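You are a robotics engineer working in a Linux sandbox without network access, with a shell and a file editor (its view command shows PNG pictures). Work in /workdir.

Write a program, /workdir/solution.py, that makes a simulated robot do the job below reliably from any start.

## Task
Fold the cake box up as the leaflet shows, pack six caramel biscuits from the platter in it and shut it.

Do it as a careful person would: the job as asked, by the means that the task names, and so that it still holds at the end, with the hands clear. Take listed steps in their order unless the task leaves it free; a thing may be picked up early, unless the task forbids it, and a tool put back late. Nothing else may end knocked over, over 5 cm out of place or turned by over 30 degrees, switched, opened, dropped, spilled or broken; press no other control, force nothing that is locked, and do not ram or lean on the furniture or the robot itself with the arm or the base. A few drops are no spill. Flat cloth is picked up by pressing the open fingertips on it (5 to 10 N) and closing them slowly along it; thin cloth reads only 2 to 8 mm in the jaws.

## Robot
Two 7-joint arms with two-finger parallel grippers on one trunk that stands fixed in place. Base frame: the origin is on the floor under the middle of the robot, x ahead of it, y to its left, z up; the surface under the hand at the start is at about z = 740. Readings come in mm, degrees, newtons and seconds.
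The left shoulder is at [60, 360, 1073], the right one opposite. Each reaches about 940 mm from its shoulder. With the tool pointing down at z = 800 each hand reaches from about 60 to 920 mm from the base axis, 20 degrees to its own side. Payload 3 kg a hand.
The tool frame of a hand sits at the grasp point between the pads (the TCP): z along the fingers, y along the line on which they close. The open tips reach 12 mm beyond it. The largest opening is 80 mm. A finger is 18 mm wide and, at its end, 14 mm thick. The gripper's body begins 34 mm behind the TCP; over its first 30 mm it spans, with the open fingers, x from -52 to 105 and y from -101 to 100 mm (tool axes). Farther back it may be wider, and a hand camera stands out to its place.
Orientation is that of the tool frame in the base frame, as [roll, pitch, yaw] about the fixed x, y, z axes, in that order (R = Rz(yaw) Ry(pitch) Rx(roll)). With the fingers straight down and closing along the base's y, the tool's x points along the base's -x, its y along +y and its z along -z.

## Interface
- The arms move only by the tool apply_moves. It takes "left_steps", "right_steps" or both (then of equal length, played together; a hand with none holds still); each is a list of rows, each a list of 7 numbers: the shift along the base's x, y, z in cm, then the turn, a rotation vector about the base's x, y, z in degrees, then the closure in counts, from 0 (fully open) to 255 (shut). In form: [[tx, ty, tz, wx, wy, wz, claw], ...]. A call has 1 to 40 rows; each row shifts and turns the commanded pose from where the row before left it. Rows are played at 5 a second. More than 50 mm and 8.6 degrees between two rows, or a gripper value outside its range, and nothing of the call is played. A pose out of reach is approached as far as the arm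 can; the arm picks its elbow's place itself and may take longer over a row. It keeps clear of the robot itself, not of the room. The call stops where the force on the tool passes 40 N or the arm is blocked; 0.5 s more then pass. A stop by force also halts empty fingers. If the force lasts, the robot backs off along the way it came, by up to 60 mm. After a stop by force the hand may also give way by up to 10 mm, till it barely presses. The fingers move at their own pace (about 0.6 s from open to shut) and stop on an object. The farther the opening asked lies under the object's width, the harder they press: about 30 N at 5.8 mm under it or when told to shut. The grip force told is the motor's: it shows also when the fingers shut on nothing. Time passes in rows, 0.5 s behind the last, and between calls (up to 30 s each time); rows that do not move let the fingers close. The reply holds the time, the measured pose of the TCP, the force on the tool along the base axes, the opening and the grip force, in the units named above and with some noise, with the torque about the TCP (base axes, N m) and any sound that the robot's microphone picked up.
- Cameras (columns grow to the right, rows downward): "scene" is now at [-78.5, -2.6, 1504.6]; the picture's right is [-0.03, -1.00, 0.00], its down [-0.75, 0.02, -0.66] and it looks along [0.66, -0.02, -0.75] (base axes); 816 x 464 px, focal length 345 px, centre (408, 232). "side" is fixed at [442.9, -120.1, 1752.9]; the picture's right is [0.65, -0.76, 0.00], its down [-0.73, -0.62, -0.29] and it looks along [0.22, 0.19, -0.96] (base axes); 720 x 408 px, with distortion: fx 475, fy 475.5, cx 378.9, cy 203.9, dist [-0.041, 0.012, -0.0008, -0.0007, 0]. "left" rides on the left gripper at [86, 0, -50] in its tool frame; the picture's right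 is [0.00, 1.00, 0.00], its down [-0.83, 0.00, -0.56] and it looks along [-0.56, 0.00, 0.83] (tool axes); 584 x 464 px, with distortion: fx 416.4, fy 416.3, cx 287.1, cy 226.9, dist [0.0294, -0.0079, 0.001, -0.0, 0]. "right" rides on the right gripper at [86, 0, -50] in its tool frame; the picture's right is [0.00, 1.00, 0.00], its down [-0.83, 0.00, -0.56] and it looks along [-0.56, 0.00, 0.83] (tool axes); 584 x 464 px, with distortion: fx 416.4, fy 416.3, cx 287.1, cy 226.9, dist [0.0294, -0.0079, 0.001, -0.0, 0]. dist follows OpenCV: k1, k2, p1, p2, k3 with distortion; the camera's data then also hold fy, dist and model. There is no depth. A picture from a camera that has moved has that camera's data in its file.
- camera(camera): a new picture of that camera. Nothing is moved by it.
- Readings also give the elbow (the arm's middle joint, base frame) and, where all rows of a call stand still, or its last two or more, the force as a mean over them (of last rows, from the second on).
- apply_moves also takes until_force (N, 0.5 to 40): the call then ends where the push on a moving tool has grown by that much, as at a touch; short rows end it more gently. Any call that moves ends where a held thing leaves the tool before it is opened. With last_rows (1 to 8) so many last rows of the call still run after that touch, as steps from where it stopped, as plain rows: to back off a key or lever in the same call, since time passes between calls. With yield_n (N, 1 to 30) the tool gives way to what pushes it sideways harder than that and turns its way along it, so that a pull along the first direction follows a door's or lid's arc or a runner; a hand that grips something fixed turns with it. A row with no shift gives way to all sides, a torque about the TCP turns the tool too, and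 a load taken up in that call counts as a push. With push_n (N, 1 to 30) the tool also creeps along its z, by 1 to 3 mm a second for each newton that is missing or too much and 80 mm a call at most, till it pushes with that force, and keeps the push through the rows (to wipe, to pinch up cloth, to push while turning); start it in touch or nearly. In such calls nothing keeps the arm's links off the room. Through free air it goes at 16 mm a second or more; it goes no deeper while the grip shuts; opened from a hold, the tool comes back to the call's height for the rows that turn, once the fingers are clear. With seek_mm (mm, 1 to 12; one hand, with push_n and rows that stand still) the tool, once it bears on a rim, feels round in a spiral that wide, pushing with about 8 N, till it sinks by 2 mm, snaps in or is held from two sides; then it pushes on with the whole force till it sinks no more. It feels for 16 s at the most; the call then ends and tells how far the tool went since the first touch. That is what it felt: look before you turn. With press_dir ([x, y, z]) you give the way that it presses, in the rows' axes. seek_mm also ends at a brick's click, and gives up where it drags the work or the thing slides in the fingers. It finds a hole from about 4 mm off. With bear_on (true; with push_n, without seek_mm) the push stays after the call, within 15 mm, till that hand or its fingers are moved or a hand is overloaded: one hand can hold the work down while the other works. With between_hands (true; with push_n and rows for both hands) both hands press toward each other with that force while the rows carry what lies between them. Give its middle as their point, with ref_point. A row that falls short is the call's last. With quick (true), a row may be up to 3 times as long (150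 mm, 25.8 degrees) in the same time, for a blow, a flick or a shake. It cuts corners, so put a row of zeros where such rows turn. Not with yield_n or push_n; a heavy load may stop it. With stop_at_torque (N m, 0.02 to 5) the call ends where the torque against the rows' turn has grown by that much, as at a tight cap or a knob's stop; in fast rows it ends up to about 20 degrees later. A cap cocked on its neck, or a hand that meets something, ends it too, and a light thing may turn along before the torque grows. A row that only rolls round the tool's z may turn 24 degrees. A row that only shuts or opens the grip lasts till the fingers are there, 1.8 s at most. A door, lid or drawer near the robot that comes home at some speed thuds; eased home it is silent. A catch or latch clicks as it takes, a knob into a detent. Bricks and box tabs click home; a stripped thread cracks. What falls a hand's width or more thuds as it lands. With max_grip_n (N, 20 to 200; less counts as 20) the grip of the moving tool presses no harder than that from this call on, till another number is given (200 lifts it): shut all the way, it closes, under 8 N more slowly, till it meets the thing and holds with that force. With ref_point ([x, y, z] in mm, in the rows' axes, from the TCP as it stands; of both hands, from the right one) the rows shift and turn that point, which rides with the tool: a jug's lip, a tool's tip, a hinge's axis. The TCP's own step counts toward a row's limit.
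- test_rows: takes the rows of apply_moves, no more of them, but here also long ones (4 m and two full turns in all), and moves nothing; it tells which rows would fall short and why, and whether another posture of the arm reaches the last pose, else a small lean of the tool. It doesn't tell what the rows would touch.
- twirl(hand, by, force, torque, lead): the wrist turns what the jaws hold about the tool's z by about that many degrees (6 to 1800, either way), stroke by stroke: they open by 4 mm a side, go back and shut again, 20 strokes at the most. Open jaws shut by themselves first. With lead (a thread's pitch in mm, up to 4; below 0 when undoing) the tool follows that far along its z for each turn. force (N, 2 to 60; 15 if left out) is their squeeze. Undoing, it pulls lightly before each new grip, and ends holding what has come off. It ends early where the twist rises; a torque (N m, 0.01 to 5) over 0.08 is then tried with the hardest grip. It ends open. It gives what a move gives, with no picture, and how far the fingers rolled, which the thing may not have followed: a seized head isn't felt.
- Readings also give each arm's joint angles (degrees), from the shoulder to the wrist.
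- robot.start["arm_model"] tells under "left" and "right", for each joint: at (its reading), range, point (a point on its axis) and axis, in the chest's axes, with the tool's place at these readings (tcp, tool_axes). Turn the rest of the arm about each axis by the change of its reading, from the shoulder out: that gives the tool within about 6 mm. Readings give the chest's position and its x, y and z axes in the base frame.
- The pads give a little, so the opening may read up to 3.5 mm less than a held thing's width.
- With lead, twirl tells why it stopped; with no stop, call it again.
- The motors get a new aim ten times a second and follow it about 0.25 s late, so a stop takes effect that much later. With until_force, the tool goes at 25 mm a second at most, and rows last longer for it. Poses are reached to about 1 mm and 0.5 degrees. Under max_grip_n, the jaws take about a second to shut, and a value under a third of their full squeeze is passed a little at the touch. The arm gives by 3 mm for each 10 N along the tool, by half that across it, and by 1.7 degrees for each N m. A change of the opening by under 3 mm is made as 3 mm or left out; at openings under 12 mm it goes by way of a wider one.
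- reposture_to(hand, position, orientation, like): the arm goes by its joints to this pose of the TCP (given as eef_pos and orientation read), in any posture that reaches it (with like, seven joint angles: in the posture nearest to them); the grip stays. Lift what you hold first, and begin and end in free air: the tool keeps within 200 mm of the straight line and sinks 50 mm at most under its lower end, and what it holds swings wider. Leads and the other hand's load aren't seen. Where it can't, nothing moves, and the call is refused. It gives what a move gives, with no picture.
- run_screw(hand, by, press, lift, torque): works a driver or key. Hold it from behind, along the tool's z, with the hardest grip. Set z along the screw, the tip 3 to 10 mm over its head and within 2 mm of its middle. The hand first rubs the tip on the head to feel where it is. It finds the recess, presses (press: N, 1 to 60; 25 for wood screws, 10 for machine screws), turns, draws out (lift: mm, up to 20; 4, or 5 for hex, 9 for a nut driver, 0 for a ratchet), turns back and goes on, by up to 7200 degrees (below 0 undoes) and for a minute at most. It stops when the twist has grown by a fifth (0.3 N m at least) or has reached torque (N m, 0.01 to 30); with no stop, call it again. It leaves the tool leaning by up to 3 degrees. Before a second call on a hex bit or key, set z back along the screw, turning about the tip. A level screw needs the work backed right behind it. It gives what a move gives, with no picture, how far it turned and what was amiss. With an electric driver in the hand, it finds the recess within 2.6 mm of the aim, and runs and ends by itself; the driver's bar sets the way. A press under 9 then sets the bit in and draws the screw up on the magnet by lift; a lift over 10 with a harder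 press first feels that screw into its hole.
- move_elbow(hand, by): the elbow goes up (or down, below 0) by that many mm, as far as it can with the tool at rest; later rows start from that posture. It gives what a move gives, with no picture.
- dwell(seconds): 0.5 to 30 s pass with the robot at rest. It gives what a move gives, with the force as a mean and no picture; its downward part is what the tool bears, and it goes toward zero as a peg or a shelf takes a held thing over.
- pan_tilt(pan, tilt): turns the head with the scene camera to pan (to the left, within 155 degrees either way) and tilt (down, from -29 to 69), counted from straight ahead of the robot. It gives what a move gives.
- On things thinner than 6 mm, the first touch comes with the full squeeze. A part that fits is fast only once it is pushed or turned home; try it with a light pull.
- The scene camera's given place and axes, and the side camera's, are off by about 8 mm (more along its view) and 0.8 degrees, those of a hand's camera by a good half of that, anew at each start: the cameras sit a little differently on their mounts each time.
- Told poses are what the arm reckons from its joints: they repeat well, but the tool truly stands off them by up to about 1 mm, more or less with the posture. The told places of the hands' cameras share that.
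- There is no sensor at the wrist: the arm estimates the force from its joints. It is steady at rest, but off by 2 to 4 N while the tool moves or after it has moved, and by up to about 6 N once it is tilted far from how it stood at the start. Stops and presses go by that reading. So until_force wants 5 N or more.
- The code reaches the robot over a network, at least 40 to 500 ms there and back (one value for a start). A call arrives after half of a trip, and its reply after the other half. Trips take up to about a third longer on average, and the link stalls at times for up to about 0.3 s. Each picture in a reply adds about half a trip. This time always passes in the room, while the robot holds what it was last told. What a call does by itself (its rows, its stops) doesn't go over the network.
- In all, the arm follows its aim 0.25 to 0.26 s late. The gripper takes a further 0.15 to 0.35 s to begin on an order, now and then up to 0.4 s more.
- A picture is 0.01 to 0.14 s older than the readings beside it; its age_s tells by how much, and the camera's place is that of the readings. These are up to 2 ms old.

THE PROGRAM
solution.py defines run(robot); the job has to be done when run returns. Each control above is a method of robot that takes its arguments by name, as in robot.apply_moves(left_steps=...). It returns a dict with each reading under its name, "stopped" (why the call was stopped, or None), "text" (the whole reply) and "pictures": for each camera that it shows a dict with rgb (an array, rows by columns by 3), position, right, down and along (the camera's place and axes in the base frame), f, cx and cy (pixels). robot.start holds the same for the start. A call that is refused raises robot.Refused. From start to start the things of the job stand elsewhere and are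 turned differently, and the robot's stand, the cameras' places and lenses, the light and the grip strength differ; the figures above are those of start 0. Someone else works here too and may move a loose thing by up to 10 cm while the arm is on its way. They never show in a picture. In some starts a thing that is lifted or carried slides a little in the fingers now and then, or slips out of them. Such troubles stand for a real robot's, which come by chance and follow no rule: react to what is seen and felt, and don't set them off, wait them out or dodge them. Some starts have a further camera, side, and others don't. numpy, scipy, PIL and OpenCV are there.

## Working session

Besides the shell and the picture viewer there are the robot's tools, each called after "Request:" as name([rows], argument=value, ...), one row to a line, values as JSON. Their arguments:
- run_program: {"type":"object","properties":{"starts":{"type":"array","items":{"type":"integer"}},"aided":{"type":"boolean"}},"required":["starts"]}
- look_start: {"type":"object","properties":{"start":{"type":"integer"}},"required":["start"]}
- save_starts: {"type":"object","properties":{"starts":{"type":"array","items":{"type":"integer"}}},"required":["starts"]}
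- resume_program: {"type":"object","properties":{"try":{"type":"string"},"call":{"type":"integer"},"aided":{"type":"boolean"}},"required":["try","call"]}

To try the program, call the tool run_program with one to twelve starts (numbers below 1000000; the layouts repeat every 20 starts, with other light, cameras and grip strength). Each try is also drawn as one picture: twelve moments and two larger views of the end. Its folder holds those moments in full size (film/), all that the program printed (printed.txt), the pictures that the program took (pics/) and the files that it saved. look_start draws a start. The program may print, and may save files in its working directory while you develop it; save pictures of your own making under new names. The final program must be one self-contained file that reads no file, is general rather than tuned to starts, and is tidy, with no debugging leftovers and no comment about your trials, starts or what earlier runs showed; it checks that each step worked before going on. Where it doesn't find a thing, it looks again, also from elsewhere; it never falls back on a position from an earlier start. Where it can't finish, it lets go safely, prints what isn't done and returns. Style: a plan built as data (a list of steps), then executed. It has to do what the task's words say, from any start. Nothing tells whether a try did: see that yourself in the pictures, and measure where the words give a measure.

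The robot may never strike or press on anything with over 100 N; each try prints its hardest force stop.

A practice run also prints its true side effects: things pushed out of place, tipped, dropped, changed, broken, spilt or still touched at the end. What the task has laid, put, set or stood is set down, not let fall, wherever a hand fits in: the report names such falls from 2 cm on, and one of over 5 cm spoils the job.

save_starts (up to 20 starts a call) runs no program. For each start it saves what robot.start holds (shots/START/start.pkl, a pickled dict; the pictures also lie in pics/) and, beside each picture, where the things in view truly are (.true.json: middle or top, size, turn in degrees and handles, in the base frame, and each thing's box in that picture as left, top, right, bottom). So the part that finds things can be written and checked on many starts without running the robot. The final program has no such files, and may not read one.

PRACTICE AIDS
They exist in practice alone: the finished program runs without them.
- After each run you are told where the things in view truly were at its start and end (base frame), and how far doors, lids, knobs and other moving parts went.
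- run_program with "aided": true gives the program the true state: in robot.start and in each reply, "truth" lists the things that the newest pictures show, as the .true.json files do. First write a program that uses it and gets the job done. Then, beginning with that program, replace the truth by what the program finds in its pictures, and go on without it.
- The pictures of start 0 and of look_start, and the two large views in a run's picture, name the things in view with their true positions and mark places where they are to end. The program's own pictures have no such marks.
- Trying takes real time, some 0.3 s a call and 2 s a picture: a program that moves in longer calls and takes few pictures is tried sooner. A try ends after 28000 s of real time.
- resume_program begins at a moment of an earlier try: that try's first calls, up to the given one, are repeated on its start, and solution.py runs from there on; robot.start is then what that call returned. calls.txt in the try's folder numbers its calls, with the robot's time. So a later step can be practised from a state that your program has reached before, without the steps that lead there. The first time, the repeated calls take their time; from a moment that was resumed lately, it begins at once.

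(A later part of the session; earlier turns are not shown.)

View /workdir/runs/061_start107/film.png

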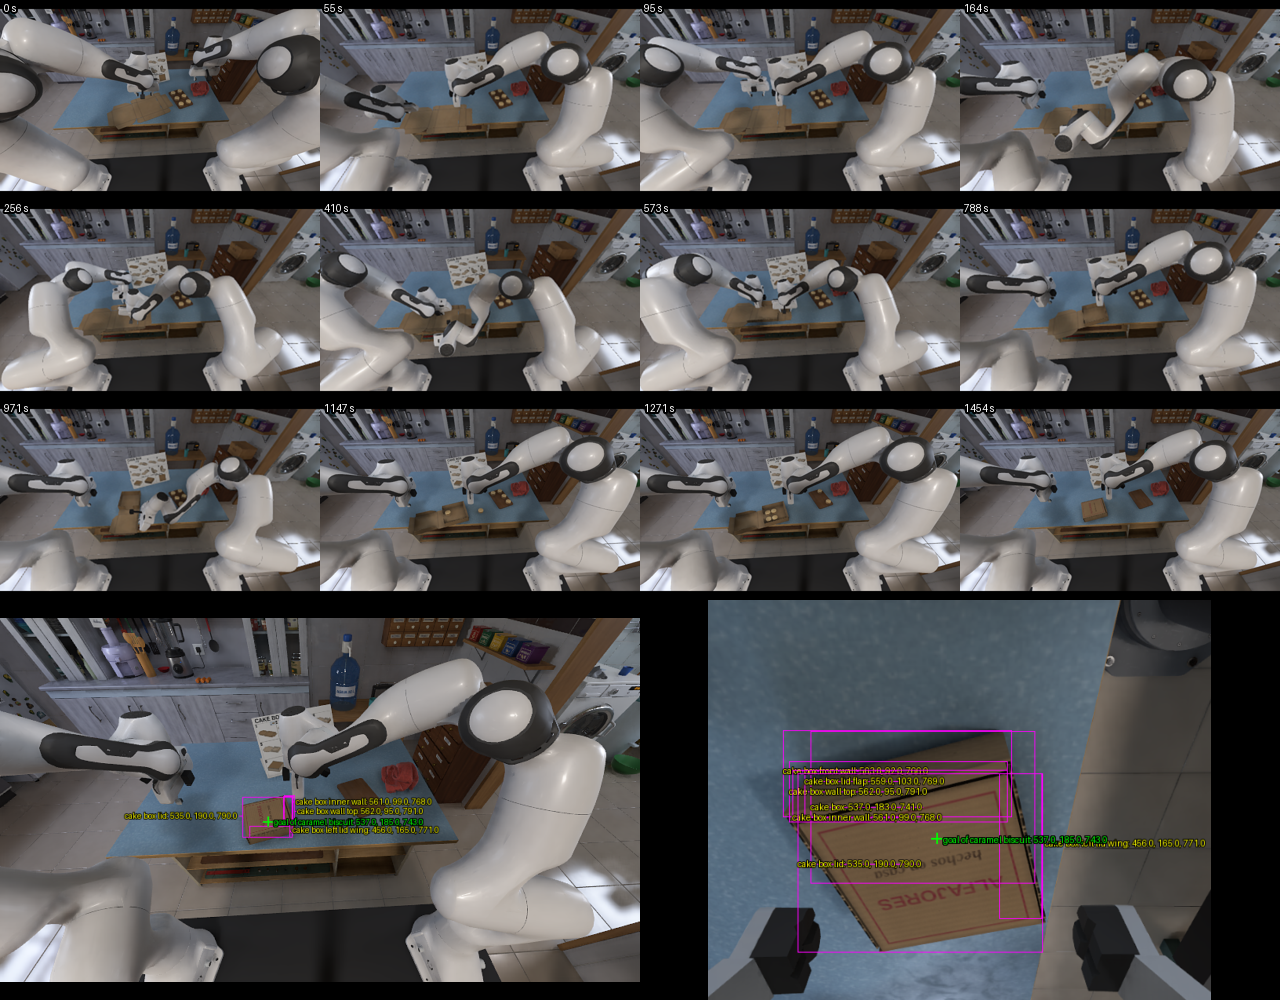

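Request:
run_program(starts=[100,108,111,112,113,114,115,116,118], aided=true)

```text
start 100: the program ran to its end; ended at 1415 s after 655 calls; force stops 0; side effects: none; picture: runs/062_start100/film.png
truly, at the start (base frame, mm): cake box middle [527.0, 110.0, 741.0], turned -3.0 degrees; caramel biscuit middle [764.0, -233.0, 758.0], turned 82.0 degrees; cake box inside top [527.0, 112.0, 743.0], turned -3.0 degrees; caramel biscuit middle [775.0, -158.0, 758.0], turned 122.0 degrees; caramel biscuit middle [687.0, -222.0, 758.0], turned 162.0 degrees; caramel biscuit middle [698.0, -147.0, 758.0], turned -158.0 degrees; caramel biscuit middle [610.0, -211.0, 758.0], turned -118.0 degrees; caramel biscuit middle [621.0, -136.0, 758.0], turned -78.0 degrees; cake box right back ear middle [648.0, 222.0, 741.0], turned to 0.0 degrees (shut 90.0, open 0.0); platter middle [693.0, -185.0, 744.0], turned 82.0 degrees; red t-shirt middle [776.0, -407.0, 772.0], its own corners (two of the hem, then the upper outer ends) [[758.0, -416.0, 761.0], [779.0, -422.0, 741.0], [795.0, -347.0, 741.0], [800.0, -512.0, 747.0]], the middle of its top edge [838.0, -411.0, 741.0], 19% lying open; cake box right side middle [641.0, 103.0, 741.0], turned to 0.0 degrees (shut 90.0, open 0.0); cake box back wall middle [534.0, 229.0, 741.0], turned to -0.0 degrees (shut 90.0, open 0.0); cake box right lid wing middle [645.0, 340.0, 741.0], turned to 0.0 degrees (shut 90.0, open 0.0); cake box lid middle [541.0, 343.0, 741.0], turned to 0.0 degrees (shut 90.0, open 0.0); cake box inner wall middle [516.0, -64.0, 741.0], turned to 0.0 degrees (shut 90.0, open 0.0)
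truly, at the end (base frame, mm): cake box middle [537.0, 183.0, 741.0], turned 15.0 degrees; caramel biscuit middle [557.0, 246.0, 753.0], turned 12.0 degrees; cake box inside top [537.0, 185.0, 743.0], turned 15.0 degrees; caramel biscuit middle [489.0, 227.0, 753.0], turned -68.0 degrees; caramel biscuit middle [571.0, 196.0, 753.0], turned -28.0 degrees; caramel biscuit middle [502.0, 178.0, 753.0], turned -148.0 degrees; caramel biscuit middle [584.0, 148.0, 753.0], turned -108.0 degrees; caramel biscuit middle [515.0, 130.0, 753.0], turned 172.0 degrees; cake box wall top middle [561.0, 95.0, 791.0], turned to 80.2 degrees (shut 90.0, open 0.0); cake box left front ear middle [503.0, 79.0, 766.0], turned to 89.6 degrees (shut 90.0, open 0.0); cake box lid flap middle [559.0, 103.0, 770.0], turned to 86.9 degrees (shut 90.0, open 0.0); cake box front wall middle [562.0, 91.0, 766.0], turned to 89.5 degrees (shut 90.0, open 0.0); cake box inner wall middle [560.0, 98.0, 768.0], turned to 98.9 degrees (shut 90.0, open 0.0); cake box right front ear middle [619.0, 110.0, 766.0], turned to 89.6 degrees (shut 90.0, open 0.0); cake box lid middle [535.0, 190.0, 790.0], turned to 92.8 degrees (shut 90.0, open 0.0); cake box left lid wing middle [456.0, 165.0, 771.0], turned to 95.9 degrees (shut 90.0, open 0.0)
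truly, parts that move: cake box right back ear turns from 90 (shut) to 0 (open) degrees: 0 at the start, -10.9 to 149.4 on the way, 89.4 at the end; cake box right side turns from 90 (shut) to 0 (open) degrees: 0 at the start, 0 to 139.8 on the way, 89.7 at the end; cake box back wall turns from 90 (shut) to 0 (open) degrees: -0 at the start, -0 to 90.5 on the way, 87.5 at the end; cake box right lid wing turns from 90 (shut) to 0 (open) degrees: 0 at the start, 0 to 165.5 on the way, 97.1 at the end; cake box lid turns from 90 (shut) to 0 (open) degrees: 0 at the start, -2.7 to 92.8 on the way, 92.8 at the end; cake box inner wall turns from 90 (shut) to 0 (open) degrees: 0 at the start, 0 to 110.5 on the way, 98.9 at the end; cake box right front ear turns from 90 (shut) to 0 (open) degrees: -0 at the start, -11 to 148.6 on the way, 89.6 at the end; cake box lid flap turns from 90 (shut) to 0 (open) degrees: 0 at the start, 0 to 107.7 on the way, 86.9 at the end

start 108: the program ran to its end; ended at 1359 s after 637 calls; force stops 0; side effects: none; picture: runs/062_start108/film.png
truly, at the start (base frame, mm): cake box middle [544.0, 237.0, 741.0], turned -3.0 degrees; caramel biscuit middle [475.0, -65.0, 758.0], turned -110.0 degrees; cake box inside top [544.0, 238.0, 743.0], turned -3.0 degrees; caramel biscuit middle [619.0, -161.0, 758.0], turned 10.0 degrees; caramel biscuit middle [580.0, -94.0, 758.0], turned -70.0 degrees; caramel biscuit middle [541.0, -27.0, 758.0], turned -150.0 degrees; caramel biscuit middle [514.0, -132.0, 758.0], turned -30.0 degrees; caramel biscuit middle [553.0, -200.0, 758.0], turned 50.0 degrees; platter middle [547.0, -113.0, 744.0], turned -150.0 degrees; cake box left side middle [430.0, 242.0, 741.0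], turned to 0.0 degrees (shut 90.0, open 0.0); cake box back wall middle [549.0, 356.0, 741.0], turned to -0.0 degrees (shut 90.0, open 0.0); cake box left back ear middle [435.0, 361.0, 741.0], turned to 0.0 degrees (shut 90.0, open 0.0); cake box front wall middle [539.0, 118.0, 741.0], turned to -0.0 degrees (shut 90.0, open 0.0); cake box right side middle [658.0, 232.0, 741.0], turned to 0.0 degrees (shut 90.0, open 0.0); cake box left front ear middle [425.0, 122.0, 741.0], turned to -0.0 degrees (shut 90.0, open 0.0); cake box wall top middle [537.0, 90.0, 741.0], turned to -0.0 degrees (shut 90.0, open 0.0)
truly, at the end (base frame, mm): cake box middle [540.0, 182.0, 741.0], turned 15.0 degrees; caramel biscuit middle [559.0, 245.0, 753.0], turned -59.0 degrees; caramel biscuit middle [494.0, 224.0, 753.0], turned -20.0 degrees; caramel biscuit middle [572.0, 196.0, 753.0], turned 21.0 degrees; caramel biscuit middle [508.0, 176.0, 753.0], turned 60.0 degrees; caramel biscuit middle [586.0, 147.0, 753.0], turned 101.0 degrees; caramel biscuit middle [521.0, 128.0, 753.0], turned 140.0 degrees; cake box wall top middle [565.0, 93.0, 791.0], turned to 80.5 degrees (shut 90.0, open 0.0); cake box left front ear middle [507.0, 77.0, 766.0], turned to 89.6 degrees (shut 90.0, open 0.0); cake box lid flap middle [563.0, 101.0, 769.0], turned to 86.9 degrees (shut 90.0, open 0.0); cake box front wall middle [566.0, 90.0, 766.0], turned to 89.5 degrees (shut 90.0, open 0.0); cake box inner wall middle [564.0, 97.0, 767.0], turned to 98.5 degrees (shut 90.0, open 0.0); cake box lid middle [539.0, 188.0, 790.0], turned to 92.8 degrees (shut 90.0, open 0.0); cake box right front ear middle [623.0, 110.0, 766.0], turned to 89.6 degrees (shut 90.0, open 0.0); cake box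 left lid wing middle [459.0, 163.0, 771.0], turned to 95.1 degrees (shut 90.0, open 0.0); cake box left side middle [454.0, 158.0, 766.0], turned to 89.8 degrees (shut 90.0, open 0.0)
truly, parts that move: cake box left side turns from 90 (shut) to 0 (open) degrees: 0 at the start, 0 to 139.7 on the way, 89.8 at the end; cake box back wall turns from 90 (shut) to 0 (open) degrees: -0 at the start, -0.7 to 90.5 on the way, 87.5 at the end; cake box left back ear turns from 90 (shut) to 0 (open) degrees: 0 at the start, -10.8 to 149.5 on the way, 89.4 at the end; cake box front wall turns from 90 (shut) to 0 (open) degrees: -0 at the start, -0 to 90.7 on the way, 89.5 at the end; cake box right side turns from 90 (shut) to 0 (open) degrees: 0 at the start, 0 to 138.1 on the way, 89.7 at the end; cake box left front ear turns from 90 (shut) to 0 (open) degrees: -0 at the start, -10.8 to 149 on the way, 89.6 at the end; cake box wall top turns from 90 (shut) to 0 (open) degrees: -0 at the start, -0.1 to 98 on the way, 80.5 at the end; cake box right back ear turns from 90 (shut) to 0 (open) degrees: 0 at the start, -7.3 to 150 on the way, 89.4 at the end

start 111: the program ran to its end; ended at 1384 s after 763 calls; force stops 1, the hardest at 40 N; side effects: none; picture: runs/062_start111/film.png
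truly, at the start (base frame, mm): cake box middle [553.0, 200.0, 741.0], turned 15.0 degrees; caramel biscuit middle [522.0, -133.0, 758.0], turned -88.0 degrees; cake box inside top [553.0, 202.0, 743.0], turned 15.0 degrees; caramel biscuit middle [559.0, -64.0, 758.0], turned -168.0 degrees; caramel biscuit middle [626.0, -100.0, 758.0], turned 152.0 degrees; caramel biscuit middle [552.0, -237.0, 758.0], turned -48.0 degrees; caramel biscuit middle [589.0, -169.0, 758.0], turned -128.0 degrees; caramel biscuit middle [485.0, -202.0, 758.0], turned -8.0 degrees; red t-shirt middle [776.0, -307.0, 772.0], its own corners (two of the hem, then the upper outer ends) [[758.0, -316.0, 761.0], [779.0, -322.0, 741.0], [795.0, -247.0, 741.0], [800.0, -412.0, 747.0]], the middle of its top edge [838.0, -311.0, 741.0], 19% lying open; platter middle [556.0, -151.0, 744.0], turned 152.0 degrees; cake box front wall middle [584.0, 85.0, 741.0], turned to -0.0 degrees (shut 90.0, open 0.0); cake box left side middle [443.0, 171.0, 741.0], turned to 0.0 degrees (shut 90.0, open 0.0); cake box wall top middle [591.0, 58.0, 741.0], turned to -0.0 degrees (shut 90.0, open 0.0); cake box left front ear middle [474.0, 55.0, 741.0], turned to -0.0 degrees (shut 90.0, open 0.0); cake box inner wall middle [598.0, 32.0, 741.0], turned to 0.0 degrees (shut 90.0, open 0.0); cake box right side middle [664.0, 230.0, 741.0], turned to 0.0 degrees (shut 90.0, open 0.0)
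truly, at the end (base frame, mm): cake box middle [536.0, 182.0, 741.0], turned 15.0 degrees; caramel biscuit middle [556.0, 245.0, 753.0], turned -78.0 degrees; caramel biscuit middle [488.0, 226.0, 753.0], turned -118.0 degrees; caramel biscuit middle [568.0, 194.0, 753.0], turned 2.0 degrees; caramel biscuit middle [502.0, 177.0, 753.0], turned -38.0 degrees; caramel biscuit middle [581.0, 147.0, 753.0], turned 78.0 degrees; caramel biscuit middle [516.0, 128.0, 753.0], turned 48.0 degrees; cake box wall top middle [560.0, 94.0, 791.0], turned to 75.8 degrees (shut 90.0, open 0.0); cake box left front ear middle [502.0, 78.0, 766.0], turned to 89.6 degrees (shut 90.0, open 0.0); cake box lid flap middle [558.0, 102.0, 771.0], turned to 87.2 degrees (shut 90.0, open 0.0); cake box inner wall middle [559.0, 97.0, 768.0], turned to 103.2 degrees (shut 90.0, open 0.0); cake box front wall middle [561.0, 90.0, 766.0], turned to 89.6 degrees (shut 90.0, open 0.0); cake box lid middle [534.0, 189.0, 791.0], turned to 92.4 degrees (shut 90.0, open 0.0); cake box right front ear middle [618.0, 109.0, 766.0], turned to 89.6 degrees (shut 90.0, open 0.0); cake box left lid wing middle [455.0, 164.0, 772.0], turned to 97.3 degrees (shut 90.0, open 0.0); cake box left side middle [450.0, 159.0, 766.0], turned to 89.9 degrees (shut 90.0, open 0.0)
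truly, parts that move: cake box front wall turns from 90 (shut) to 0 (open) degrees: -0 at the start, -0.2 to 90.7 on the way, 89.6 at the end; cake box left side turns from 90 (shut) to 0 (open) degrees: 0 at the start, 0 to 139.5 on the way, 89.9 at the end; cake box wall top turns from 90 (shut) to 0 (open) degrees: -0 at the start, -0.1 to 98.1 on the way, 75.8 at the end; cake box left front ear turns from 90 (shut) to 0 (open) degrees: -0 at the start, -10.3 to 149.3 on the way, 89.6 at the end; cake box inner wall turns from 90 (shut) to 0 (open) degrees: 0 at the start, 0 to 117 on the way, 103.2 at the end; cake box right side turns from 90 (shut) to 0 (open) degrees: 0 at the start, 0 to 139 on the way, 89.8 at the end; cake box right front ear turns from 90 (shut) to 0 (open) degrees: -0 at the start, -9.3 to 148.8 on the way, 89.6 at the end; cake box back wall turns from 90 (shut) to 0 (open) degrees: -0 at the start, -0.1 to 90.5 on the way, 87.4 at the end

start 112: the program ran to its end; ended at 1357 s after 643 calls; force stops 0; side effects: none; picture: runs/062_start112/film.png
truly, at the start (base frame, mm): cake box middle [528.0, 134.0, 741.0], turned 6.0 degrees; caramel biscuit middle [470.0, -232.0, 758.0], turned -39.0 degrees; cake box inside top [527.0, 136.0, 743.0], turned 6.0 degrees; caramel biscuit middle [456.0, -157.0, 758.0], turned -79.0 degrees; caramel biscuit middle [533.0, -143.0, 758.0], turned 1.0 degrees; caramel biscuit middle [624.0, -203.0, 758.0], turned 121.0 degrees; caramel biscuit middle [609.0, -128.0, 758.0], turned 81.0 degrees; caramel biscuit middle [547.0, -217.0, 758.0], turned 41.0 degrees; platter middle [540.0, -180.0, 744.0], turned -79.0 degrees; cake box left side middle [414.0, 121.0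, 741.0], turned to 0.0 degrees (shut 90.0, open 0.0); cake box front wall middle [541.0, 16.0, 741.0], turned to -0.0 degrees (shut 90.0, open 0.0); cake box wall top middle [544.0, -12.0, 741.0], turned to -0.0 degrees (shut 90.0, open 0.0); cake box back wall middle [514.0, 253.0, 741.0], turned to -0.0 degrees (shut 90.0, open 0.0); cake box left front ear middle [428.0, 2.0, 741.0], turned to -0.0 degrees (shut 90.0, open 0.0); cake box right side middle [641.0, 147.0, 741.0], turned to 0.0 degrees (shut 90.0, open 0.0); cake box left back ear middle [401.0, 239.0, 741.0], turned to 0.0 degrees (shut 90.0, open 0.0)
truly, at the end (base frame, mm): cake box middle [537.0, 184.0, 741.0], turned 14.0 degrees; caramel biscuit middle [555.0, 245.0, 753.0], turned 90.0 degrees; cake box inside top [537.0, 185.0, 743.0], turned 14.0 degrees; caramel biscuit middle [490.0, 228.0, 753.0], turned 171.0 degrees; caramel biscuit middle [569.0, 195.0, 753.0], turned 10.0 degrees; caramel biscuit middle [503.0, 180.0, 753.0], turned 131.0 degrees; caramel biscuit middle [581.0, 147.0, 753.0], turned -150.0 degrees; caramel biscuit middle [515.0, 129.0, 753.0], turned 50.0 degrees; cake box wall top middle [560.0, 95.0, 791.0], turned to 74.6 degrees (shut 90.0, open 0.0); cake box left front ear middle [502.0, 80.0, 766.0], turned to 89.6 degrees (shut 90.0, open 0.0); cake box inner wall middle [559.0, 99.0, 768.0], turned to 104.3 degrees (shut 90.0, open 0.0); cake box front wall middle [561.0, 92.0, 766.0], turned to 89.7 degrees (shut 90.0, open 0.0); cake box lid flap middle [558.0, 103.0, 769.0], turned to 86.7 degrees (shut 90.0, open 0.0); cake box right front ear middle [618.0, 110.0, 766.0], turned to 89.6 degrees (shut 90.0, open 0.0); cake box lid middle [535.0,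 190.0, 790.0], turned to 93.1 degrees (shut 90.0, open 0.0); cake box left lid wing middle [457.0, 167.0, 771.0], turned to 98.0 degrees (shut 90.0, open 0.0)
truly, parts that move: cake box left side turns from 90 (shut) to 0 (open) degrees: 0 at the start, 0 to 138.4 on the way, 89.8 at the end; cake box front wall turns from 90 (shut) to 0 (open) degrees: -0 at the start, -0 to 90.7 on the way, 89.7 at the end; cake box wall top turns from 90 (shut) to 0 (open) degrees: -0 at the start, -0.1 to 97.6 on the way, 74.6 at the end; cake box back wall turns from 90 (shut) to 0 (open) degrees: -0 at the start, -0.7 to 90.5 on the way, 87.5 at the end; cake box left front ear turns from 90 (shut) to 0 (open) degrees: -0 at the start, -7.9 to 151 on the way, 89.6 at the end; cake box right side turns from 90 (shut) to 0 (open) degrees: 0 at the start, 0 to 139.8 on the way, 89.7 at the end; cake box left back ear turns from 90 (shut) to 0 (open) degrees: 0 at the start, -7.9 to 149.3 on the way, 89.4 at the end; cake box inner wall turns from 90 (shut) to 0 (open) degrees: 0 at the start, 0 to 115.7 on the way, 104.3 at the end

start 113: the program ran to its end; ended at 1267 s after 676 calls; force stops 0; side effects: none; picture: runs/062_start113/film.png
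truly, at the start (base frame, mm): cake box middle [567.0, 158.0, 741.0], turned -16.0 degrees; caramel biscuit middle [581.0, -193.0, 758.0], turned -103.0 degrees; cake box inside top [567.0, 159.0, 743.0], turned -16.0 degrees; caramel biscuit middle [509.0, -111.0, 758.0], turned -143.0 degrees; caramel biscuit middle [501.0, -267.0, 758.0], turned 17.0 degrees; caramel biscuit middle [585.0, -115.0, 758.0], turned 177.0 degrees; caramel biscuit middle [505.0, -189.0, 758.0], turned -63.0 degrees; caramel biscuit middle [577.0, -271.0, 758.0], turned -23.0 degrees; cake box left front ear middle [423.0, 74.0, 741.0], turned to -0.0 degrees (shut 90.0, open 0.0); platter middle [543.0, -191.0, 744.0], turned 177.0 degrees; cake box wall top middle [525.0, 16.0, 741.0], turned to -0.0 degrees (shut 90.0, open 0.0); cake box front wall middle [533.0, 43.0, 741.0], turned to -0.0 degrees (shut 90.0, open 0.0); cake box inner wall middle [517.0, -10.0, 741.0], turned to 0.0 degrees (shut 90.0, open 0.0); cake box left side middle [457.0, 190.0, 741.0], turned to 0.0 degrees (shut 90.0, open 0.0); red t-shirt middle [776.0, -407.0, 772.0], its own corners (two of the hem, then the upper outer ends) [[758.0, -416.0, 761.0], [779.0, -422.0, 741.0], [795.0, -347.0, 741.0], [800.0, -512.0, 747.0]], the middle of its top edge [838.0, -411.0, 741.0], 19% lying open; cake box right front ear middle [642.0, 10.0, 741.0], turned to -0.0 degrees (shut 90.0, open 0.0)
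truly, at the end (base frame, mm): cake box middle [536.0, 185.0, 741.0], turned 16.0 degrees; caramel biscuit middle [552.0, 249.0, 753.0], turned -52.0 degrees; cake box inside top [535.0, 186.0, 743.0], turned 16.0 degrees; caramel biscuit middle [487.0, 229.0, 753.0], turned -92.0 degrees; caramel biscuit middle [567.0, 199.0, 753.0], turned 28.0 degrees; caramel biscuit middle [501.0, 180.0, 753.0], turned -13.0 degrees; caramel biscuit middle [581.0, 150.0, 753.0], turned 107.0 degrees; caramel biscuit middle [515.0, 131.0, 753.0], turned 67.0 degrees; cake box wall top middle [561.0, 97.0, 791.0], turned to 79.9 degrees (shut 90.0, open 0.0); cake box left front ear middle [503.0, 80.0, 766.0], turned to 89.6 degrees (shut 90.0, open 0.0); cake box lid flap middle [559.0, 105.0, 771.0], turned to 87.3 degrees (shut 90.0, open 0.0); cake box front wall middle [562.0, 94.0, 766.0], turned to 89.5 degrees (shut 90.0, open 0.0); cake box inner wall middle [560.0, 100.0, 768.0], turned to 99.2 degrees (shut 90.0, open 0.0); cake box lid middle [534.0, 192.0, 791.0], turned to 92.3 degrees (shut 90.0, open 0.0); cake box right front ear middle [619.0, 114.0, 766.0], turned to 89.6 degrees (shut 90.0, open 0.0); cake box left lid wing middle [455.0, 165.0, 772.0], turned to 94.9 degrees (shut 90.0, open 0.0)
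truly, parts that move: cake box left front ear turns from 90 (shut) to 0 (open) degrees: -0 at the start, -7.8 to 150.6 on the way, 89.6 at the end; cake box wall top turns from 90 (shut) to 0 (open) degrees: -0 at the start, -0.2 to 97.7 on the way, 79.9 at the end; cake box front wall turns from 90 (shut) to 0 (open) degrees: -0 at the start, -0 to 90.8 on the way, 89.5 at the end; cake box inner wall turns from 90 (shut) to 0 (open) degrees: 0 at the start, 0 to 110.2 on the way, 99.2 at the end; cake box left side turns from 90 (shut) to 0 (open) degrees: 0 at the start, 0 to 138.3 on the way, 89.6 at the end; cake box right front ear turns from 90 (shut) to 0 (open) degrees: -0 at the start, -0.7 to 148.9 on the way, 89.6 at the end; cake box left lid wing turns from 90 (shut) to 0 (open) degrees: 0 at the start, 0 to 162.3 on the way, 94.9 at the end; cake box lid flap turns from 90 (shut) to 0 (open) degrees: 0 at the start, 0 to 109.2 on the way, 87.3 at the end

start 114: the program ran to its end; ended at 1235 s after 656 calls; force stops 0; side effects: none; picture: runs/062_start114/film.png
truly, at the start (base frame, mm): cake box middle [613.0, 144.0, 741.0], turned -11.0 degrees; caramel biscuit middle [730.0, -178.0, 758.0], turned 59.0 degrees; cake box inside top [613.0, 146.0, 743.0], turned -11.0 degrees; caramel biscuit middle [715.0, -252.0, 758.0], turned 99.0 degrees; caramel biscuit middle [639.0, -237.0, 758.0], turned 19.0 degrees; caramel biscuit middle [562.0, -223.0, 758.0], turned -61.0 degrees; caramel biscuit middle [577.0, -148.0, 758.0], turned -101.0 degrees; caramel biscuit middle [653.0, -163.0, 758.0], turned -21.0 degrees; platter middle [646.0, -200.0, 744.0], turned -101.0 degrees; cake box left side middle [501.0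, 165.0, 741.0], turned to 0.0 degrees (shut 90.0, open 0.0); cake box left front ear middle [479.0, 47.0, 741.0], turned to -0.0 degrees (shut 90.0, open 0.0); cake box front wall middle [591.0, 27.0, 741.0], turned to -0.0 degrees (shut 90.0, open 0.0); cake box wall top middle [586.0, -1.0, 741.0], turned to -0.0 degrees (shut 90.0, open 0.0); cake box inner wall middle [580.0, -28.0, 741.0], turned to 0.0 degrees (shut 90.0, open 0.0); cake box left back ear middle [523.0, 282.0, 741.0], turned to 0.0 degrees (shut 90.0, open 0.0); cake box back wall middle [635.0, 261.0, 741.0], turned to -0.0 degrees (shut 90.0, open 0.0)
truly, at the end (base frame, mm): cake box middle [534.0, 182.0, 741.0], turned 15.0 degrees; caramel biscuit middle [553.0, 245.0, 753.0], turned -12.0 degrees; cake box inside top [534.0, 184.0, 743.0], turned 15.0 degrees; caramel biscuit middle [487.0, 227.0, 753.0], turned 69.0 degrees; caramel biscuit middle [566.0, 196.0, 753.0], turned 28.0 degrees; caramel biscuit middle [497.0, 179.0, 753.0], turned 148.0 degrees; caramel biscuit middle [579.0, 147.0, 753.0], turned 108.0 degrees; caramel biscuit middle [511.0, 130.0, 753.0], turned -172.0 degrees; cake box wall top middle [557.0, 93.0, 791.0], turned to 80.0 degrees (shut 90.0, open 0.0); cake box left front ear middle [499.0, 78.0, 766.0], turned to 89.6 degrees (shut 90.0, open 0.0); cake box lid flap middle [555.0, 101.0, 769.0], turned to 86.8 degrees (shut 90.0, open 0.0); cake box front wall middle [558.0, 90.0, 766.0], turned to 89.5 degrees (shut 90.0, open 0.0); cake box inner wall middle [556.0, 97.0, 768.0], turned to 99.0 degrees (shut 90.0, open 0.0); cake box right front ear middle [616.0, 109.0, 766.0], turned to 89.6 degrees (shut 90.0, open 0.0); cake box lid middle [533.0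, 189.0, 790.0], turned to 92.9 degrees (shut 90.0, open 0.0); cake box left lid wing middle [453.0, 165.0, 771.0], turned to 95.1 degrees (shut 90.0, open 0.0)
truly, parts that move: cake box left side turns from 90 (shut) to 0 (open) degrees: 0 at the start, 0 to 138.3 on the way, 89.9 at the end; cake box left front ear turns from 90 (shut) to 0 (open) degrees: -0 at the start, -7.9 to 152.6 on the way, 89.6 at the end; cake box front wall turns from 90 (shut) to 0 (open) degrees: -0 at the start, -0.2 to 90.7 on the way, 89.5 at the end; cake box wall top turns from 90 (shut) to 0 (open) degrees: -0 at the start, -0.1 to 97.8 on the way, 80 at the end; cake box inner wall turns from 90 (shut) to 0 (open) degrees: 0 at the start, 0 to 111.6 on the way, 99 at the end; cake box left back ear turns from 90 (shut) to 0 (open) degrees: 0 at the start, -7.8 to 150.1 on the way, 89.4 at the end; cake box back wall turns from 90 (shut) to 0 (open) degrees: -0 at the start, -0 to 90.5 on the way, 87.5 at the end; cake box right side turns from 90 (shut) to 0 (open) degrees: 0 at the start, 0 to 139.6 on the way, 89.9 at the end

start 115: the program ran to its end; ended at 1500 s after 677 calls; force stops 0; side effects: none; picture: runs/062_start115/film.png
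truly, at the start (base frame, mm): cake box middle [552.0, 170.0, 741.0], turned 6.0 degrees; caramel biscuit middle [667.0, -202.0, 758.0], turned 50.0 degrees; cake box inside top [552.0, 171.0, 743.0], turned 6.0 degrees; caramel biscuit middle [494.0, -220.0, 758.0], turned -70.0 degrees; caramel biscuit middle [641.0, -273.0, 758.0], turned 90.0 degrees; caramel biscuit middle [520.0, -149.0, 758.0], turned -110.0 degrees; caramel biscuit middle [593.0, -175.0, 758.0], turned -30.0 degrees; caramel biscuit middle [568.0, -247.0, 758.0], turned 10.0 degrees; cake box right side middle [665.0, 182.0, 741.0], turned to 0.0 degrees (shut 90.0, open 0.0); cake box front wall middle [565.0, 51.0, 741.0], turned to -0.0 degrees (shut 90.0, open 0.0); cake box right front ear middle [678.0, 62.0, 741.0], turned to -0.0 degrees (shut 90.0, open 0.0); cake box wall top middle [568.0, 23.0, 741.0], turned to -0.0 degrees (shut 90.0, open 0.0); cake box back wall middle [539.0, 288.0, 741.0], turned to -0.0 degrees (shut 90.0, open 0.0); cake box right back ear middle [652.0, 300.0, 741.0], turned to 0.0 degrees (shut 90.0, open 0.0); cake box left side middle [438.0, 157.0, 741.0], turned to 0.0 degrees (shut 90.0, open 0.0); cake box inner wall middle [571.0, -4.0, 741.0], turned to 0.0 degrees (shut 90.0, open 0.0)
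truly, at the end (base frame, mm): cake box middle [535.0, 183.0, 741.0], turned 16.0 degrees; caramel biscuit middle [553.0, 248.0, 753.0], turned -20.0 degrees; caramel biscuit middle [488.0, 226.0, 753.0], turned 60.0 degrees; caramel biscuit middle [566.0, 197.0, 753.0], turned 20.0 degrees; caramel biscuit middle [500.0, 179.0, 753.0], turned 140.0 degrees; caramel biscuit middle [579.0, 150.0, 753.0], turned 108.0 degrees; caramel biscuit middle [513.0, 130.0, 753.0], turned -180.0 degrees; cake box wall top middle [560.0, 95.0, 791.0], turned to 80.3 degrees (shut 90.0, open 0.0); cake box left front ear middle [502.0, 79.0, 766.0], turned to 89.6 degrees (shut 90.0, open 0.0); cake box lid flap middle [557.0, 103.0, 770.0], turned to 86.9 degrees (shut 90.0, open 0.0); cake box front wall middle [561.0, 91.0, 766.0], turned to 89.5 degrees (shut 90.0, open 0.0); cake box inner wall middle [559.0, 98.0, 768.0], turned to 98.8 degrees (shut 90.0, open 0.0); cake box lid middle [533.0, 190.0, 790.0], turned to 92.8 degrees (shut 90.0, open 0.0); cake box right front ear middle [618.0, 111.0, 766.0], turned to 89.6 degrees (shut 90.0, open 0.0); cake box left lid wing middle [454.0, 164.0, 771.0], turned to 95.3 degrees (shut 90.0, open 0.0); cake box left side middle [449.0, 159.0, 766.0], turned to 90.0 degrees (shut 90.0, open 0.0)
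truly, parts that move: cake box right side turns from 90 (shut) to 0 (open) degrees: 0 at the start, 0 to 137.8 on the way, 89.8 at the end; cake box front wall turns from 90 (shut) to 0 (open) degrees: -0 at the start, -0.4 to 90.5 on the way, 89.5 at the end; cake box right front ear turns from 90 (shut) to 0 (open) degrees: -0 at the start, -6.8 to 148.5 on the way, 89.6 at the end; cake box wall top turns from 90 (shut) to 0 (open) degrees: -0 at the start, -0.1 to 98 on the way, 80.3 at the end; cake box back wall turns from 90 (shut) to 0 (open) degrees: -0 at the start, -0 to 90.5 on the way, 87.5 at the end; cake box right back ear turns from 90 (shut) to 0 (open) degrees: 0 at the start, -6.8 to 146.6 on the way, 89.4 at the end; cake box left side turns from 90 (shut) to 0 (open) degrees: 0 at the start, 0 to 138.8 on the way, 90 at the end; cake box inner wall turns from 90 (shut) to 0 (open) degrees: 0 at the start, 0 to 111.1 on the way, 98.8 at the end

start 116: the program ran to its end; ended at 1313 s after 699 calls; force stops 0; side effects: none; picture: runs/062_start116/film.png
truly, at the start (base frame, mm): cake box middle [558.0, 196.0, 741.0], turned 19.0 degrees; caramel biscuit middle [629.0, -134.0, 758.0], turned 167.0 degrees; cake box inside top [557.0, 198.0, 743.0], turned 19.0 degrees; caramel biscuit middle [555.0, -54.0, 758.0], turned -73.0 degrees; caramel biscuit middle [707.0, -138.0, 758.0], turned 87.0 degrees; caramel biscuit middle [551.0, -129.0, 758.0], turned -113.0 degrees; caramel biscuit middle [633.0, -58.0, 758.0], turned -153.0 degrees; caramel biscuit middle [711.0, -63.0, 758.0], turned 127.0 degrees; cake box right back ear middle [626.0, 346.0, 741.0], turned to 0.0 degrees (shut 90.0, open 0.0); cake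 box back wall middle [518.0, 309.0, 741.0], turned to -0.0 degrees (shut 90.0, open 0.0); platter middle [631.0, -96.0, 744.0], turned 87.0 degrees; cake box right side middle [665.0, 234.0, 741.0], turned to 0.0 degrees (shut 90.0, open 0.0); cake box right lid wing middle [578.0, 454.0, 741.0], turned to 0.0 degrees (shut 90.0, open 0.0); cake box lid middle [480.0, 416.0, 741.0], turned to -0.0 degrees (shut 90.0, open 0.0); cake box left front ear middle [490.0, 45.0, 741.0], turned to -0.0 degrees (shut 90.0, open 0.0); cake box left back ear middle [411.0, 270.0, 741.0], turned to 0.0 degrees (shut 90.0, open 0.0)
truly, at the end (base frame, mm): cake box middle [534.0, 181.0, 741.0], turned 16.0 degrees; caramel biscuit middle [552.0, 241.0, 753.0], turned 17.0 degrees; cake box inside top [534.0, 183.0, 743.0], turned 16.0 degrees; caramel biscuit middle [483.0, 226.0, 753.0], turned -63.0 degrees; caramel biscuit middle [564.0, 192.0, 753.0], turned -23.0 degrees; caramel biscuit middle [497.0, 176.0, 753.0], turned -143.0 degrees; caramel biscuit middle [578.0, 144.0, 753.0], turned -104.0 degrees; caramel biscuit middle [512.0, 127.0, 753.0], turned 177.0 degrees; cake box wall top middle [559.0, 93.0, 791.0], turned to 76.0 degrees (shut 90.0, open 0.0); cake box left front ear middle [502.0, 77.0, 765.0], turned to 89.6 degrees (shut 90.0, open 0.0); cake box lid flap middle [557.0, 101.0, 770.0], turned to 87.1 degrees (shut 90.0, open 0.0); cake box inner wall middle [558.0, 97.0, 768.0], turned to 102.9 degrees (shut 90.0, open 0.0); cake box front wall middle [560.0, 90.0, 766.0], turned to 89.6 degrees (shut 90.0, open 0.0); cake box lid middle [532.0, 188.0, 790.0], turned to 92.6 degrees (shut 90.0, open 0.0); cake box right front ear middle [617.0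, 110.0, 766.0], turned to 89.6 degrees (shut 90.0, open 0.0); cake box left lid wing middle [453.0, 162.0, 771.0], turned to 96.8 degrees (shut 90.0, open 0.0)
truly, parts that move: cake box right back ear turns from 90 (shut) to 0 (open) degrees: 0 at the start, -2.4 to 147.9 on the way, 89.7 at the end; cake box back wall turns from 90 (shut) to 0 (open) degrees: -0 at the start, -0 to 90.5 on the way, 87.5 at the end; cake box right side turns from 90 (shut) to 0 (open) degrees: 0 at the start, 0 to 135.6 on the way, 89.2 at the end; cake box right lid wing turns from 90 (shut) to 0 (open) degrees: 0 at the start, 0 to 165.9 on the way, 97.1 at the end; cake box lid turns from 90 (shut) to 0 (open) degrees: -0 at the start, -2.7 to 92.6 on the way, 92.6 at the end; cake box left front ear turns from 90 (shut) to 0 (open) degrees: -0 at the start, -10.1 to 150.7 on the way, 89.6 at the end; cake box left back ear turns from 90 (shut) to 0 (open) degrees: 0 at the start, -10.1 to 151.5 on the way, 89.5 at the end; cake box left side turns from 90 (shut) to 0 (open) degrees: 0 at the start, 0 to 139.4 on the way, 91.5 at the end

start 118: the program ran to its end; ended at 1400 s after 681 calls; force stops 0; side effects: none; picture: runs/062_start118/film.png
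truly, at the start (base frame, mm): cake box middle [553.0, 56.0, 741.0], turned 8.0 degrees; caramel biscuit middle [710.0, -262.0, 758.0], turned -167.0 degrees; cake box inside top [553.0, 57.0, 743.0], turned 8.0 degrees; caramel biscuit middle [635.0, -239.0, 758.0], turned -87.0 degrees; caramel biscuit middle [763.0, -357.0, 758.0], turned 73.0 degrees; caramel biscuit middle [613.0, -312.0, 758.0], turned -127.0 degrees; caramel biscuit middle [785.0, -284.0, 758.0], turned 113.0 degrees; caramel biscuit middle [688.0, -334.0, 758.0], turned 153.0 degrees; cake box back wall middle [535.0, 174.0, 741.0], turned to -0.0 degrees (shut 90.0, open 0.0); cake box left side middle [440.0, 39.0, 741.0], turned to 0.0 degrees (shut 90.0, open 0.0); cake box left back ear middle [423.0, 156.0, 741.0], turned to 0.0 degrees (shut 90.0, open 0.0); cake box right side middle [666.0, 73.0, 741.0], turned to 0.0 degrees (shut 90.0, open 0.0); cake box front wall middle [571.0, -62.0, 741.0], turned to -0.0 degrees (shut 90.0, open 0.0); cake box right back ear middle [648.0, 190.0, 741.0], turned to 0.0 degrees (shut 90.0, open 0.0); cake box left front ear middle [458.0, -80.0, 741.0], turned to -0.0 degrees (shut 90.0, open 0.0); platter middle [699.0, -298.0, 744.0], turned 73.0 degrees
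truly, at the end (base frame, mm): cake box middle [537.0, 183.0, 741.0], turned 15.0 degrees; caramel biscuit middle [554.0, 247.0, 753.0], turned 3.0 degrees; caramel biscuit middle [489.0, 228.0, 753.0], turned -126.0 degrees; caramel biscuit middle [570.0, 196.0, 753.0], turned -37.0 degrees; caramel biscuit middle [501.0, 180.0, 753.0], turned -156.0 degrees; caramel biscuit middle [583.0, 148.0, 753.0], turned -117.0 degrees; caramel biscuit middle [516.0, 130.0, 753.0], turned 164.0 degrees; cake box wall top middle [561.0, 95.0, 791.0], turned to 75.5 degrees (shut 90.0, open 0.0); cake box left front ear middle [503.0, 79.0, 766.0], turned to 89.6 degrees (shut 90.0, open 0.0); cake box inner wall middle [560.0, 98.0, 768.0], turned to 103.4 degrees (shut 90.0, open 0.0); cake box front wall middle [562.0, 91.0, 766.0], turned to 89.6 degrees (shut 90.0, open 0.0); cake box lid flap middle [559.0, 103.0, 769.0], turned to 86.7 degrees (shut 90.0, open 0.0); cake box lid middle [535.0, 190.0, 790.0], turned to 93.0 degrees (shut 90.0, open 0.0); cake box right front ear middle [619.0, 111.0, 766.0], turned to 89.6 degrees (shut 90.0, open 0.0); cake box left lid wing middle [456.0, 165.0, 771.0], turned to 96.0 degrees (shut 90.0, open 0.0); cake box left side middle [451.0, 159.0, 766.0], turned to 90.0 degrees (shut 90.0, open 0.0)
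truly, parts that move: cake box back wall turns from 90 (shut) to 0 (open) degrees: -0 at the start, -0.5 to 90.5 on the way, 87.5 at the end; cake box left side turns from 90 (shut) to 0 (open) degrees: 0 at the start, 0 to 138.5 on the way, 90 at the end; cake box left back ear turns from 90 (shut) to 0 (open) degrees: 0 at the start, -8.2 to 148.8 on the way, 89.4 at the end; cake box right side turns from 90 (shut) to 0 (open) degrees: 0 at the start, 0 to 138.4 on the way, 89.7 at the end; cake box front wall turns from 90 (shut) to 0 (open) degrees: -0 at the start, -0.1 to 90.8 on the way, 89.6 at the end; cake box right back ear turns from 90 (shut) to 0 (open) degrees: 0 at the start, -8.1 to 148 on the way, 89.4 at the end; cake box left front ear turns from 90 (shut) to 0 (open) degrees: -0 at the start, -8.3 to 150.3 on the way, 89.6 at the end; cake box lid turns from 90 (shut) to 0 (open) degrees: 0 at the start, -2.7 to 93 on the way, 93 at the end
```

```bash
cd /workdir && dev/B 062 200; ls v | head -50; ls runs | head -8
```

```text
### /workdir/runs/062_start100
== slide the box clear of the edge (real 1111 s)
The box is folded, packed with six biscuits and shut.
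### /workdir/runs/062_start108
== slide the box clear of the edge (real 1097 s)
The box is folded, packed with six biscuits and shut.
### /workdir/runs/062_start111
== crease the near side (real 94 s)
   [155] apply R[-121.  -40.   24.] F[-1. -1. -2.] w0.0 ['stopped in row 13 (left hand): the force on the tool passed its limit at 40 N (the readings are from after the']
crease the near side: a move was stopped: stopped in row 13 (left hand): the force on the tool passed its limit at 40 N (the readings are from after the stop); the commanded pose is now the measured o
== pack biscuit 5 (real 987 s)
   [1199] apply R[ -92. -336.   48.] F[-1.  0.  0.] w42.1 ['stopped in row 5 (right hand): the held thing left the tool; the commanded pose is now the measured one']
pack biscuit 5: a move was stopped: stopped in row 5 (right hand): the held thing left the tool; the commanded pose is now the measured one
== slide the box clear of the edge (real 1153 s)
The box is folded, packed with six biscuits and shut.
### /workdir/runs/062_start112
== slide the box clear of the edge (real 1097 s)
The box is folded, packed with six biscuits and shut.
### /workdir/runs/062_start113
== slide the box clear of the edge (real 1058 s)
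The box is folded, packed with six biscuits and shut.
### /workdir/runs/062_start114
== slide the box clear of the edge (real 1009 s)
The box is folded, packed with six biscuits and shut.
### /workdir/runs/062_start115
== pack biscuit 5 (real 979 s)
   [1277] apply R[ -33. -400.   49.] F[-0.  0. -1.] w41.6 ['stopped in row 5 (right hand): the held thing left the tool; the commanded pose is now the measured one']
pack biscuit 5: a move was stopped: stopped in row 5 (right hand): the held thing left the tool; the commanded pose is now the measured one
== slide the box clear of the edge (real 1172 s)
The box is folded, packed with six biscuits and shut.
### /workdir/runs/062_start116
== lock the front wall (real 524 s)
lock the front wall: the tabs did not click
== slide the box clear of the edge (real 1131 s)
The box is folded, packed with six biscuits and shut.
### /workdir/runs/062_start118
== pack biscuit 1 (real 840 s)
pack biscuit 1: the biscuit is not where it was seen
== slide the box clear of the edge (real 1171 s)
The box is folded, packed with six biscuits and shut.
a.png
blank.png
fit.png
hand.png
hand2.png
leaf.png
o_base.png
o_lid.png
orthos.png
s1.png
s2.png
scenes_a.png
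scenes_b.png
scenes_c.png
sheet.png
starts.png
002_start0
003_start0
004_start0
005_start0
006_start0
007_start0
008_start0
009_start0
```

```bash
cd /workdir && awk '/== lock the front/,/== crease the tuck/' runs/062_start116/log.txt | cut -c1-260; echo; for d in runs/06[12]_*; do echo -n "$d: "; awk '/== lock the front/,/== crease the back/' $d/log.txt | grep -E "heard" | sed -E "s/.*\[([0-9]+)\] apply R(\[[^]]*\]).*heard: ([^']*)'.*/\1 \2 \3;/" | tr -d '\n' | sed -E 's/ +/ /g' | cut -c1-170; echo; done; awk '/== crease the near/,/== crease the far/' runs/062_start111/log.txt | cut -c1-200
```

```text
== lock the front wall (real 524 s)
lock the front wall: the tabs did not click
 survey [732] #67 [460.3 235.    0.9] err[-2. -1.  0.] 0.83 FW103/90 wt0/75 iw0/104 ns89 nfe88 nbe88 fs90 ffe88 fbe89  
== crease the back wall (real 627 s)
 survey [756] #70 [490.5 174.3  15.2] err[-1. -2.  0.] 0.85 FW101/90 wt0/75 iw0/104 ns90 nfe88 nbe88 fs91 ffe88 fbe89  
 survey [818] #73 [488.8 174.3  15.4] err[-1. -1.  0.] 0.84 FW102/90 wt0/75 iw0/104 ns91 nfe88 nbe88 fs90 ffe88 fbe89  
== crease the tuck flap (real 722 s)

runs/061_start101: 754 [-10. -91. 13.] click, click;

runs/061_start102: 656 [ -9. -92. 13.] click, click;

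runs/061_start103: 623 [ -9. -90. 14.] click, click;

runs/061_start104: 705 [ -9. -91. 12.] click, click;

runs/061_start107: 745 [-10. -92. 13.] click, click;

runs/061_start109: 669 [-10. -91. 14.] click, click;

runs/061_start110: 792 [-11. -87. 13.] click, click;

runs/061_start119: 773 [ -9. -91. 13.] click, click;

runs/062_start100: 732 [-10. -92. 13.] click, click;

runs/062_start108: 690 [ -9. -92. 13.] click, click;

runs/062_start111: 754 [ -9. -85. 12.] click, click;

runs/062_start112: 690 [-10. -90. 12.] click, click;

runs/062_start113: 669 [ -9. -92. 13.] click, click;

runs/062_start114: 642 [-10. -92. 13.] click, click;

runs/062_start115: 749 [ -9. -91. 13.] click, click;

runs/062_start116: 
runs/062_start118: 697 [-10. -87. 13.] click, click;

== crease the near side (real 94 s)
 survey [137] #19 [468.7 236.8   0.4] err[ 0.  0. -1.] 0.96 fs23  
   [155] apply R[-121.  -40.   24.] F[-1. -1. -2.] w0.0 ['stopped in row 13 (left hand): the force on the tool passed its limit at 40 N (the readings are from after the']
crease the near side: a move was stopped: stopped in row 13 (left hand): the force on the tool passed its limit at 40 N (the readings are from after the stop); the commanded pose is now the measured o
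 survey [182] #23 [485.  244.5   5.4] err[-1.  0.  0.] 0.96 ns22 fs23  
 survey [207] #27 [471.2 238.4   1.4] err[-1. -1.  0.] 0.95 ns21 fs22  
 survey [231] #31 [468.3 237.9   0.4] err[-1.  0.  0.] 0.93 ns21 fs22  
 survey [264] #35 [468.7 237.9   0.9] err[0. 0. 0.] 0.97 ns35 fs22  
== crease the far side (real 207 s)
```

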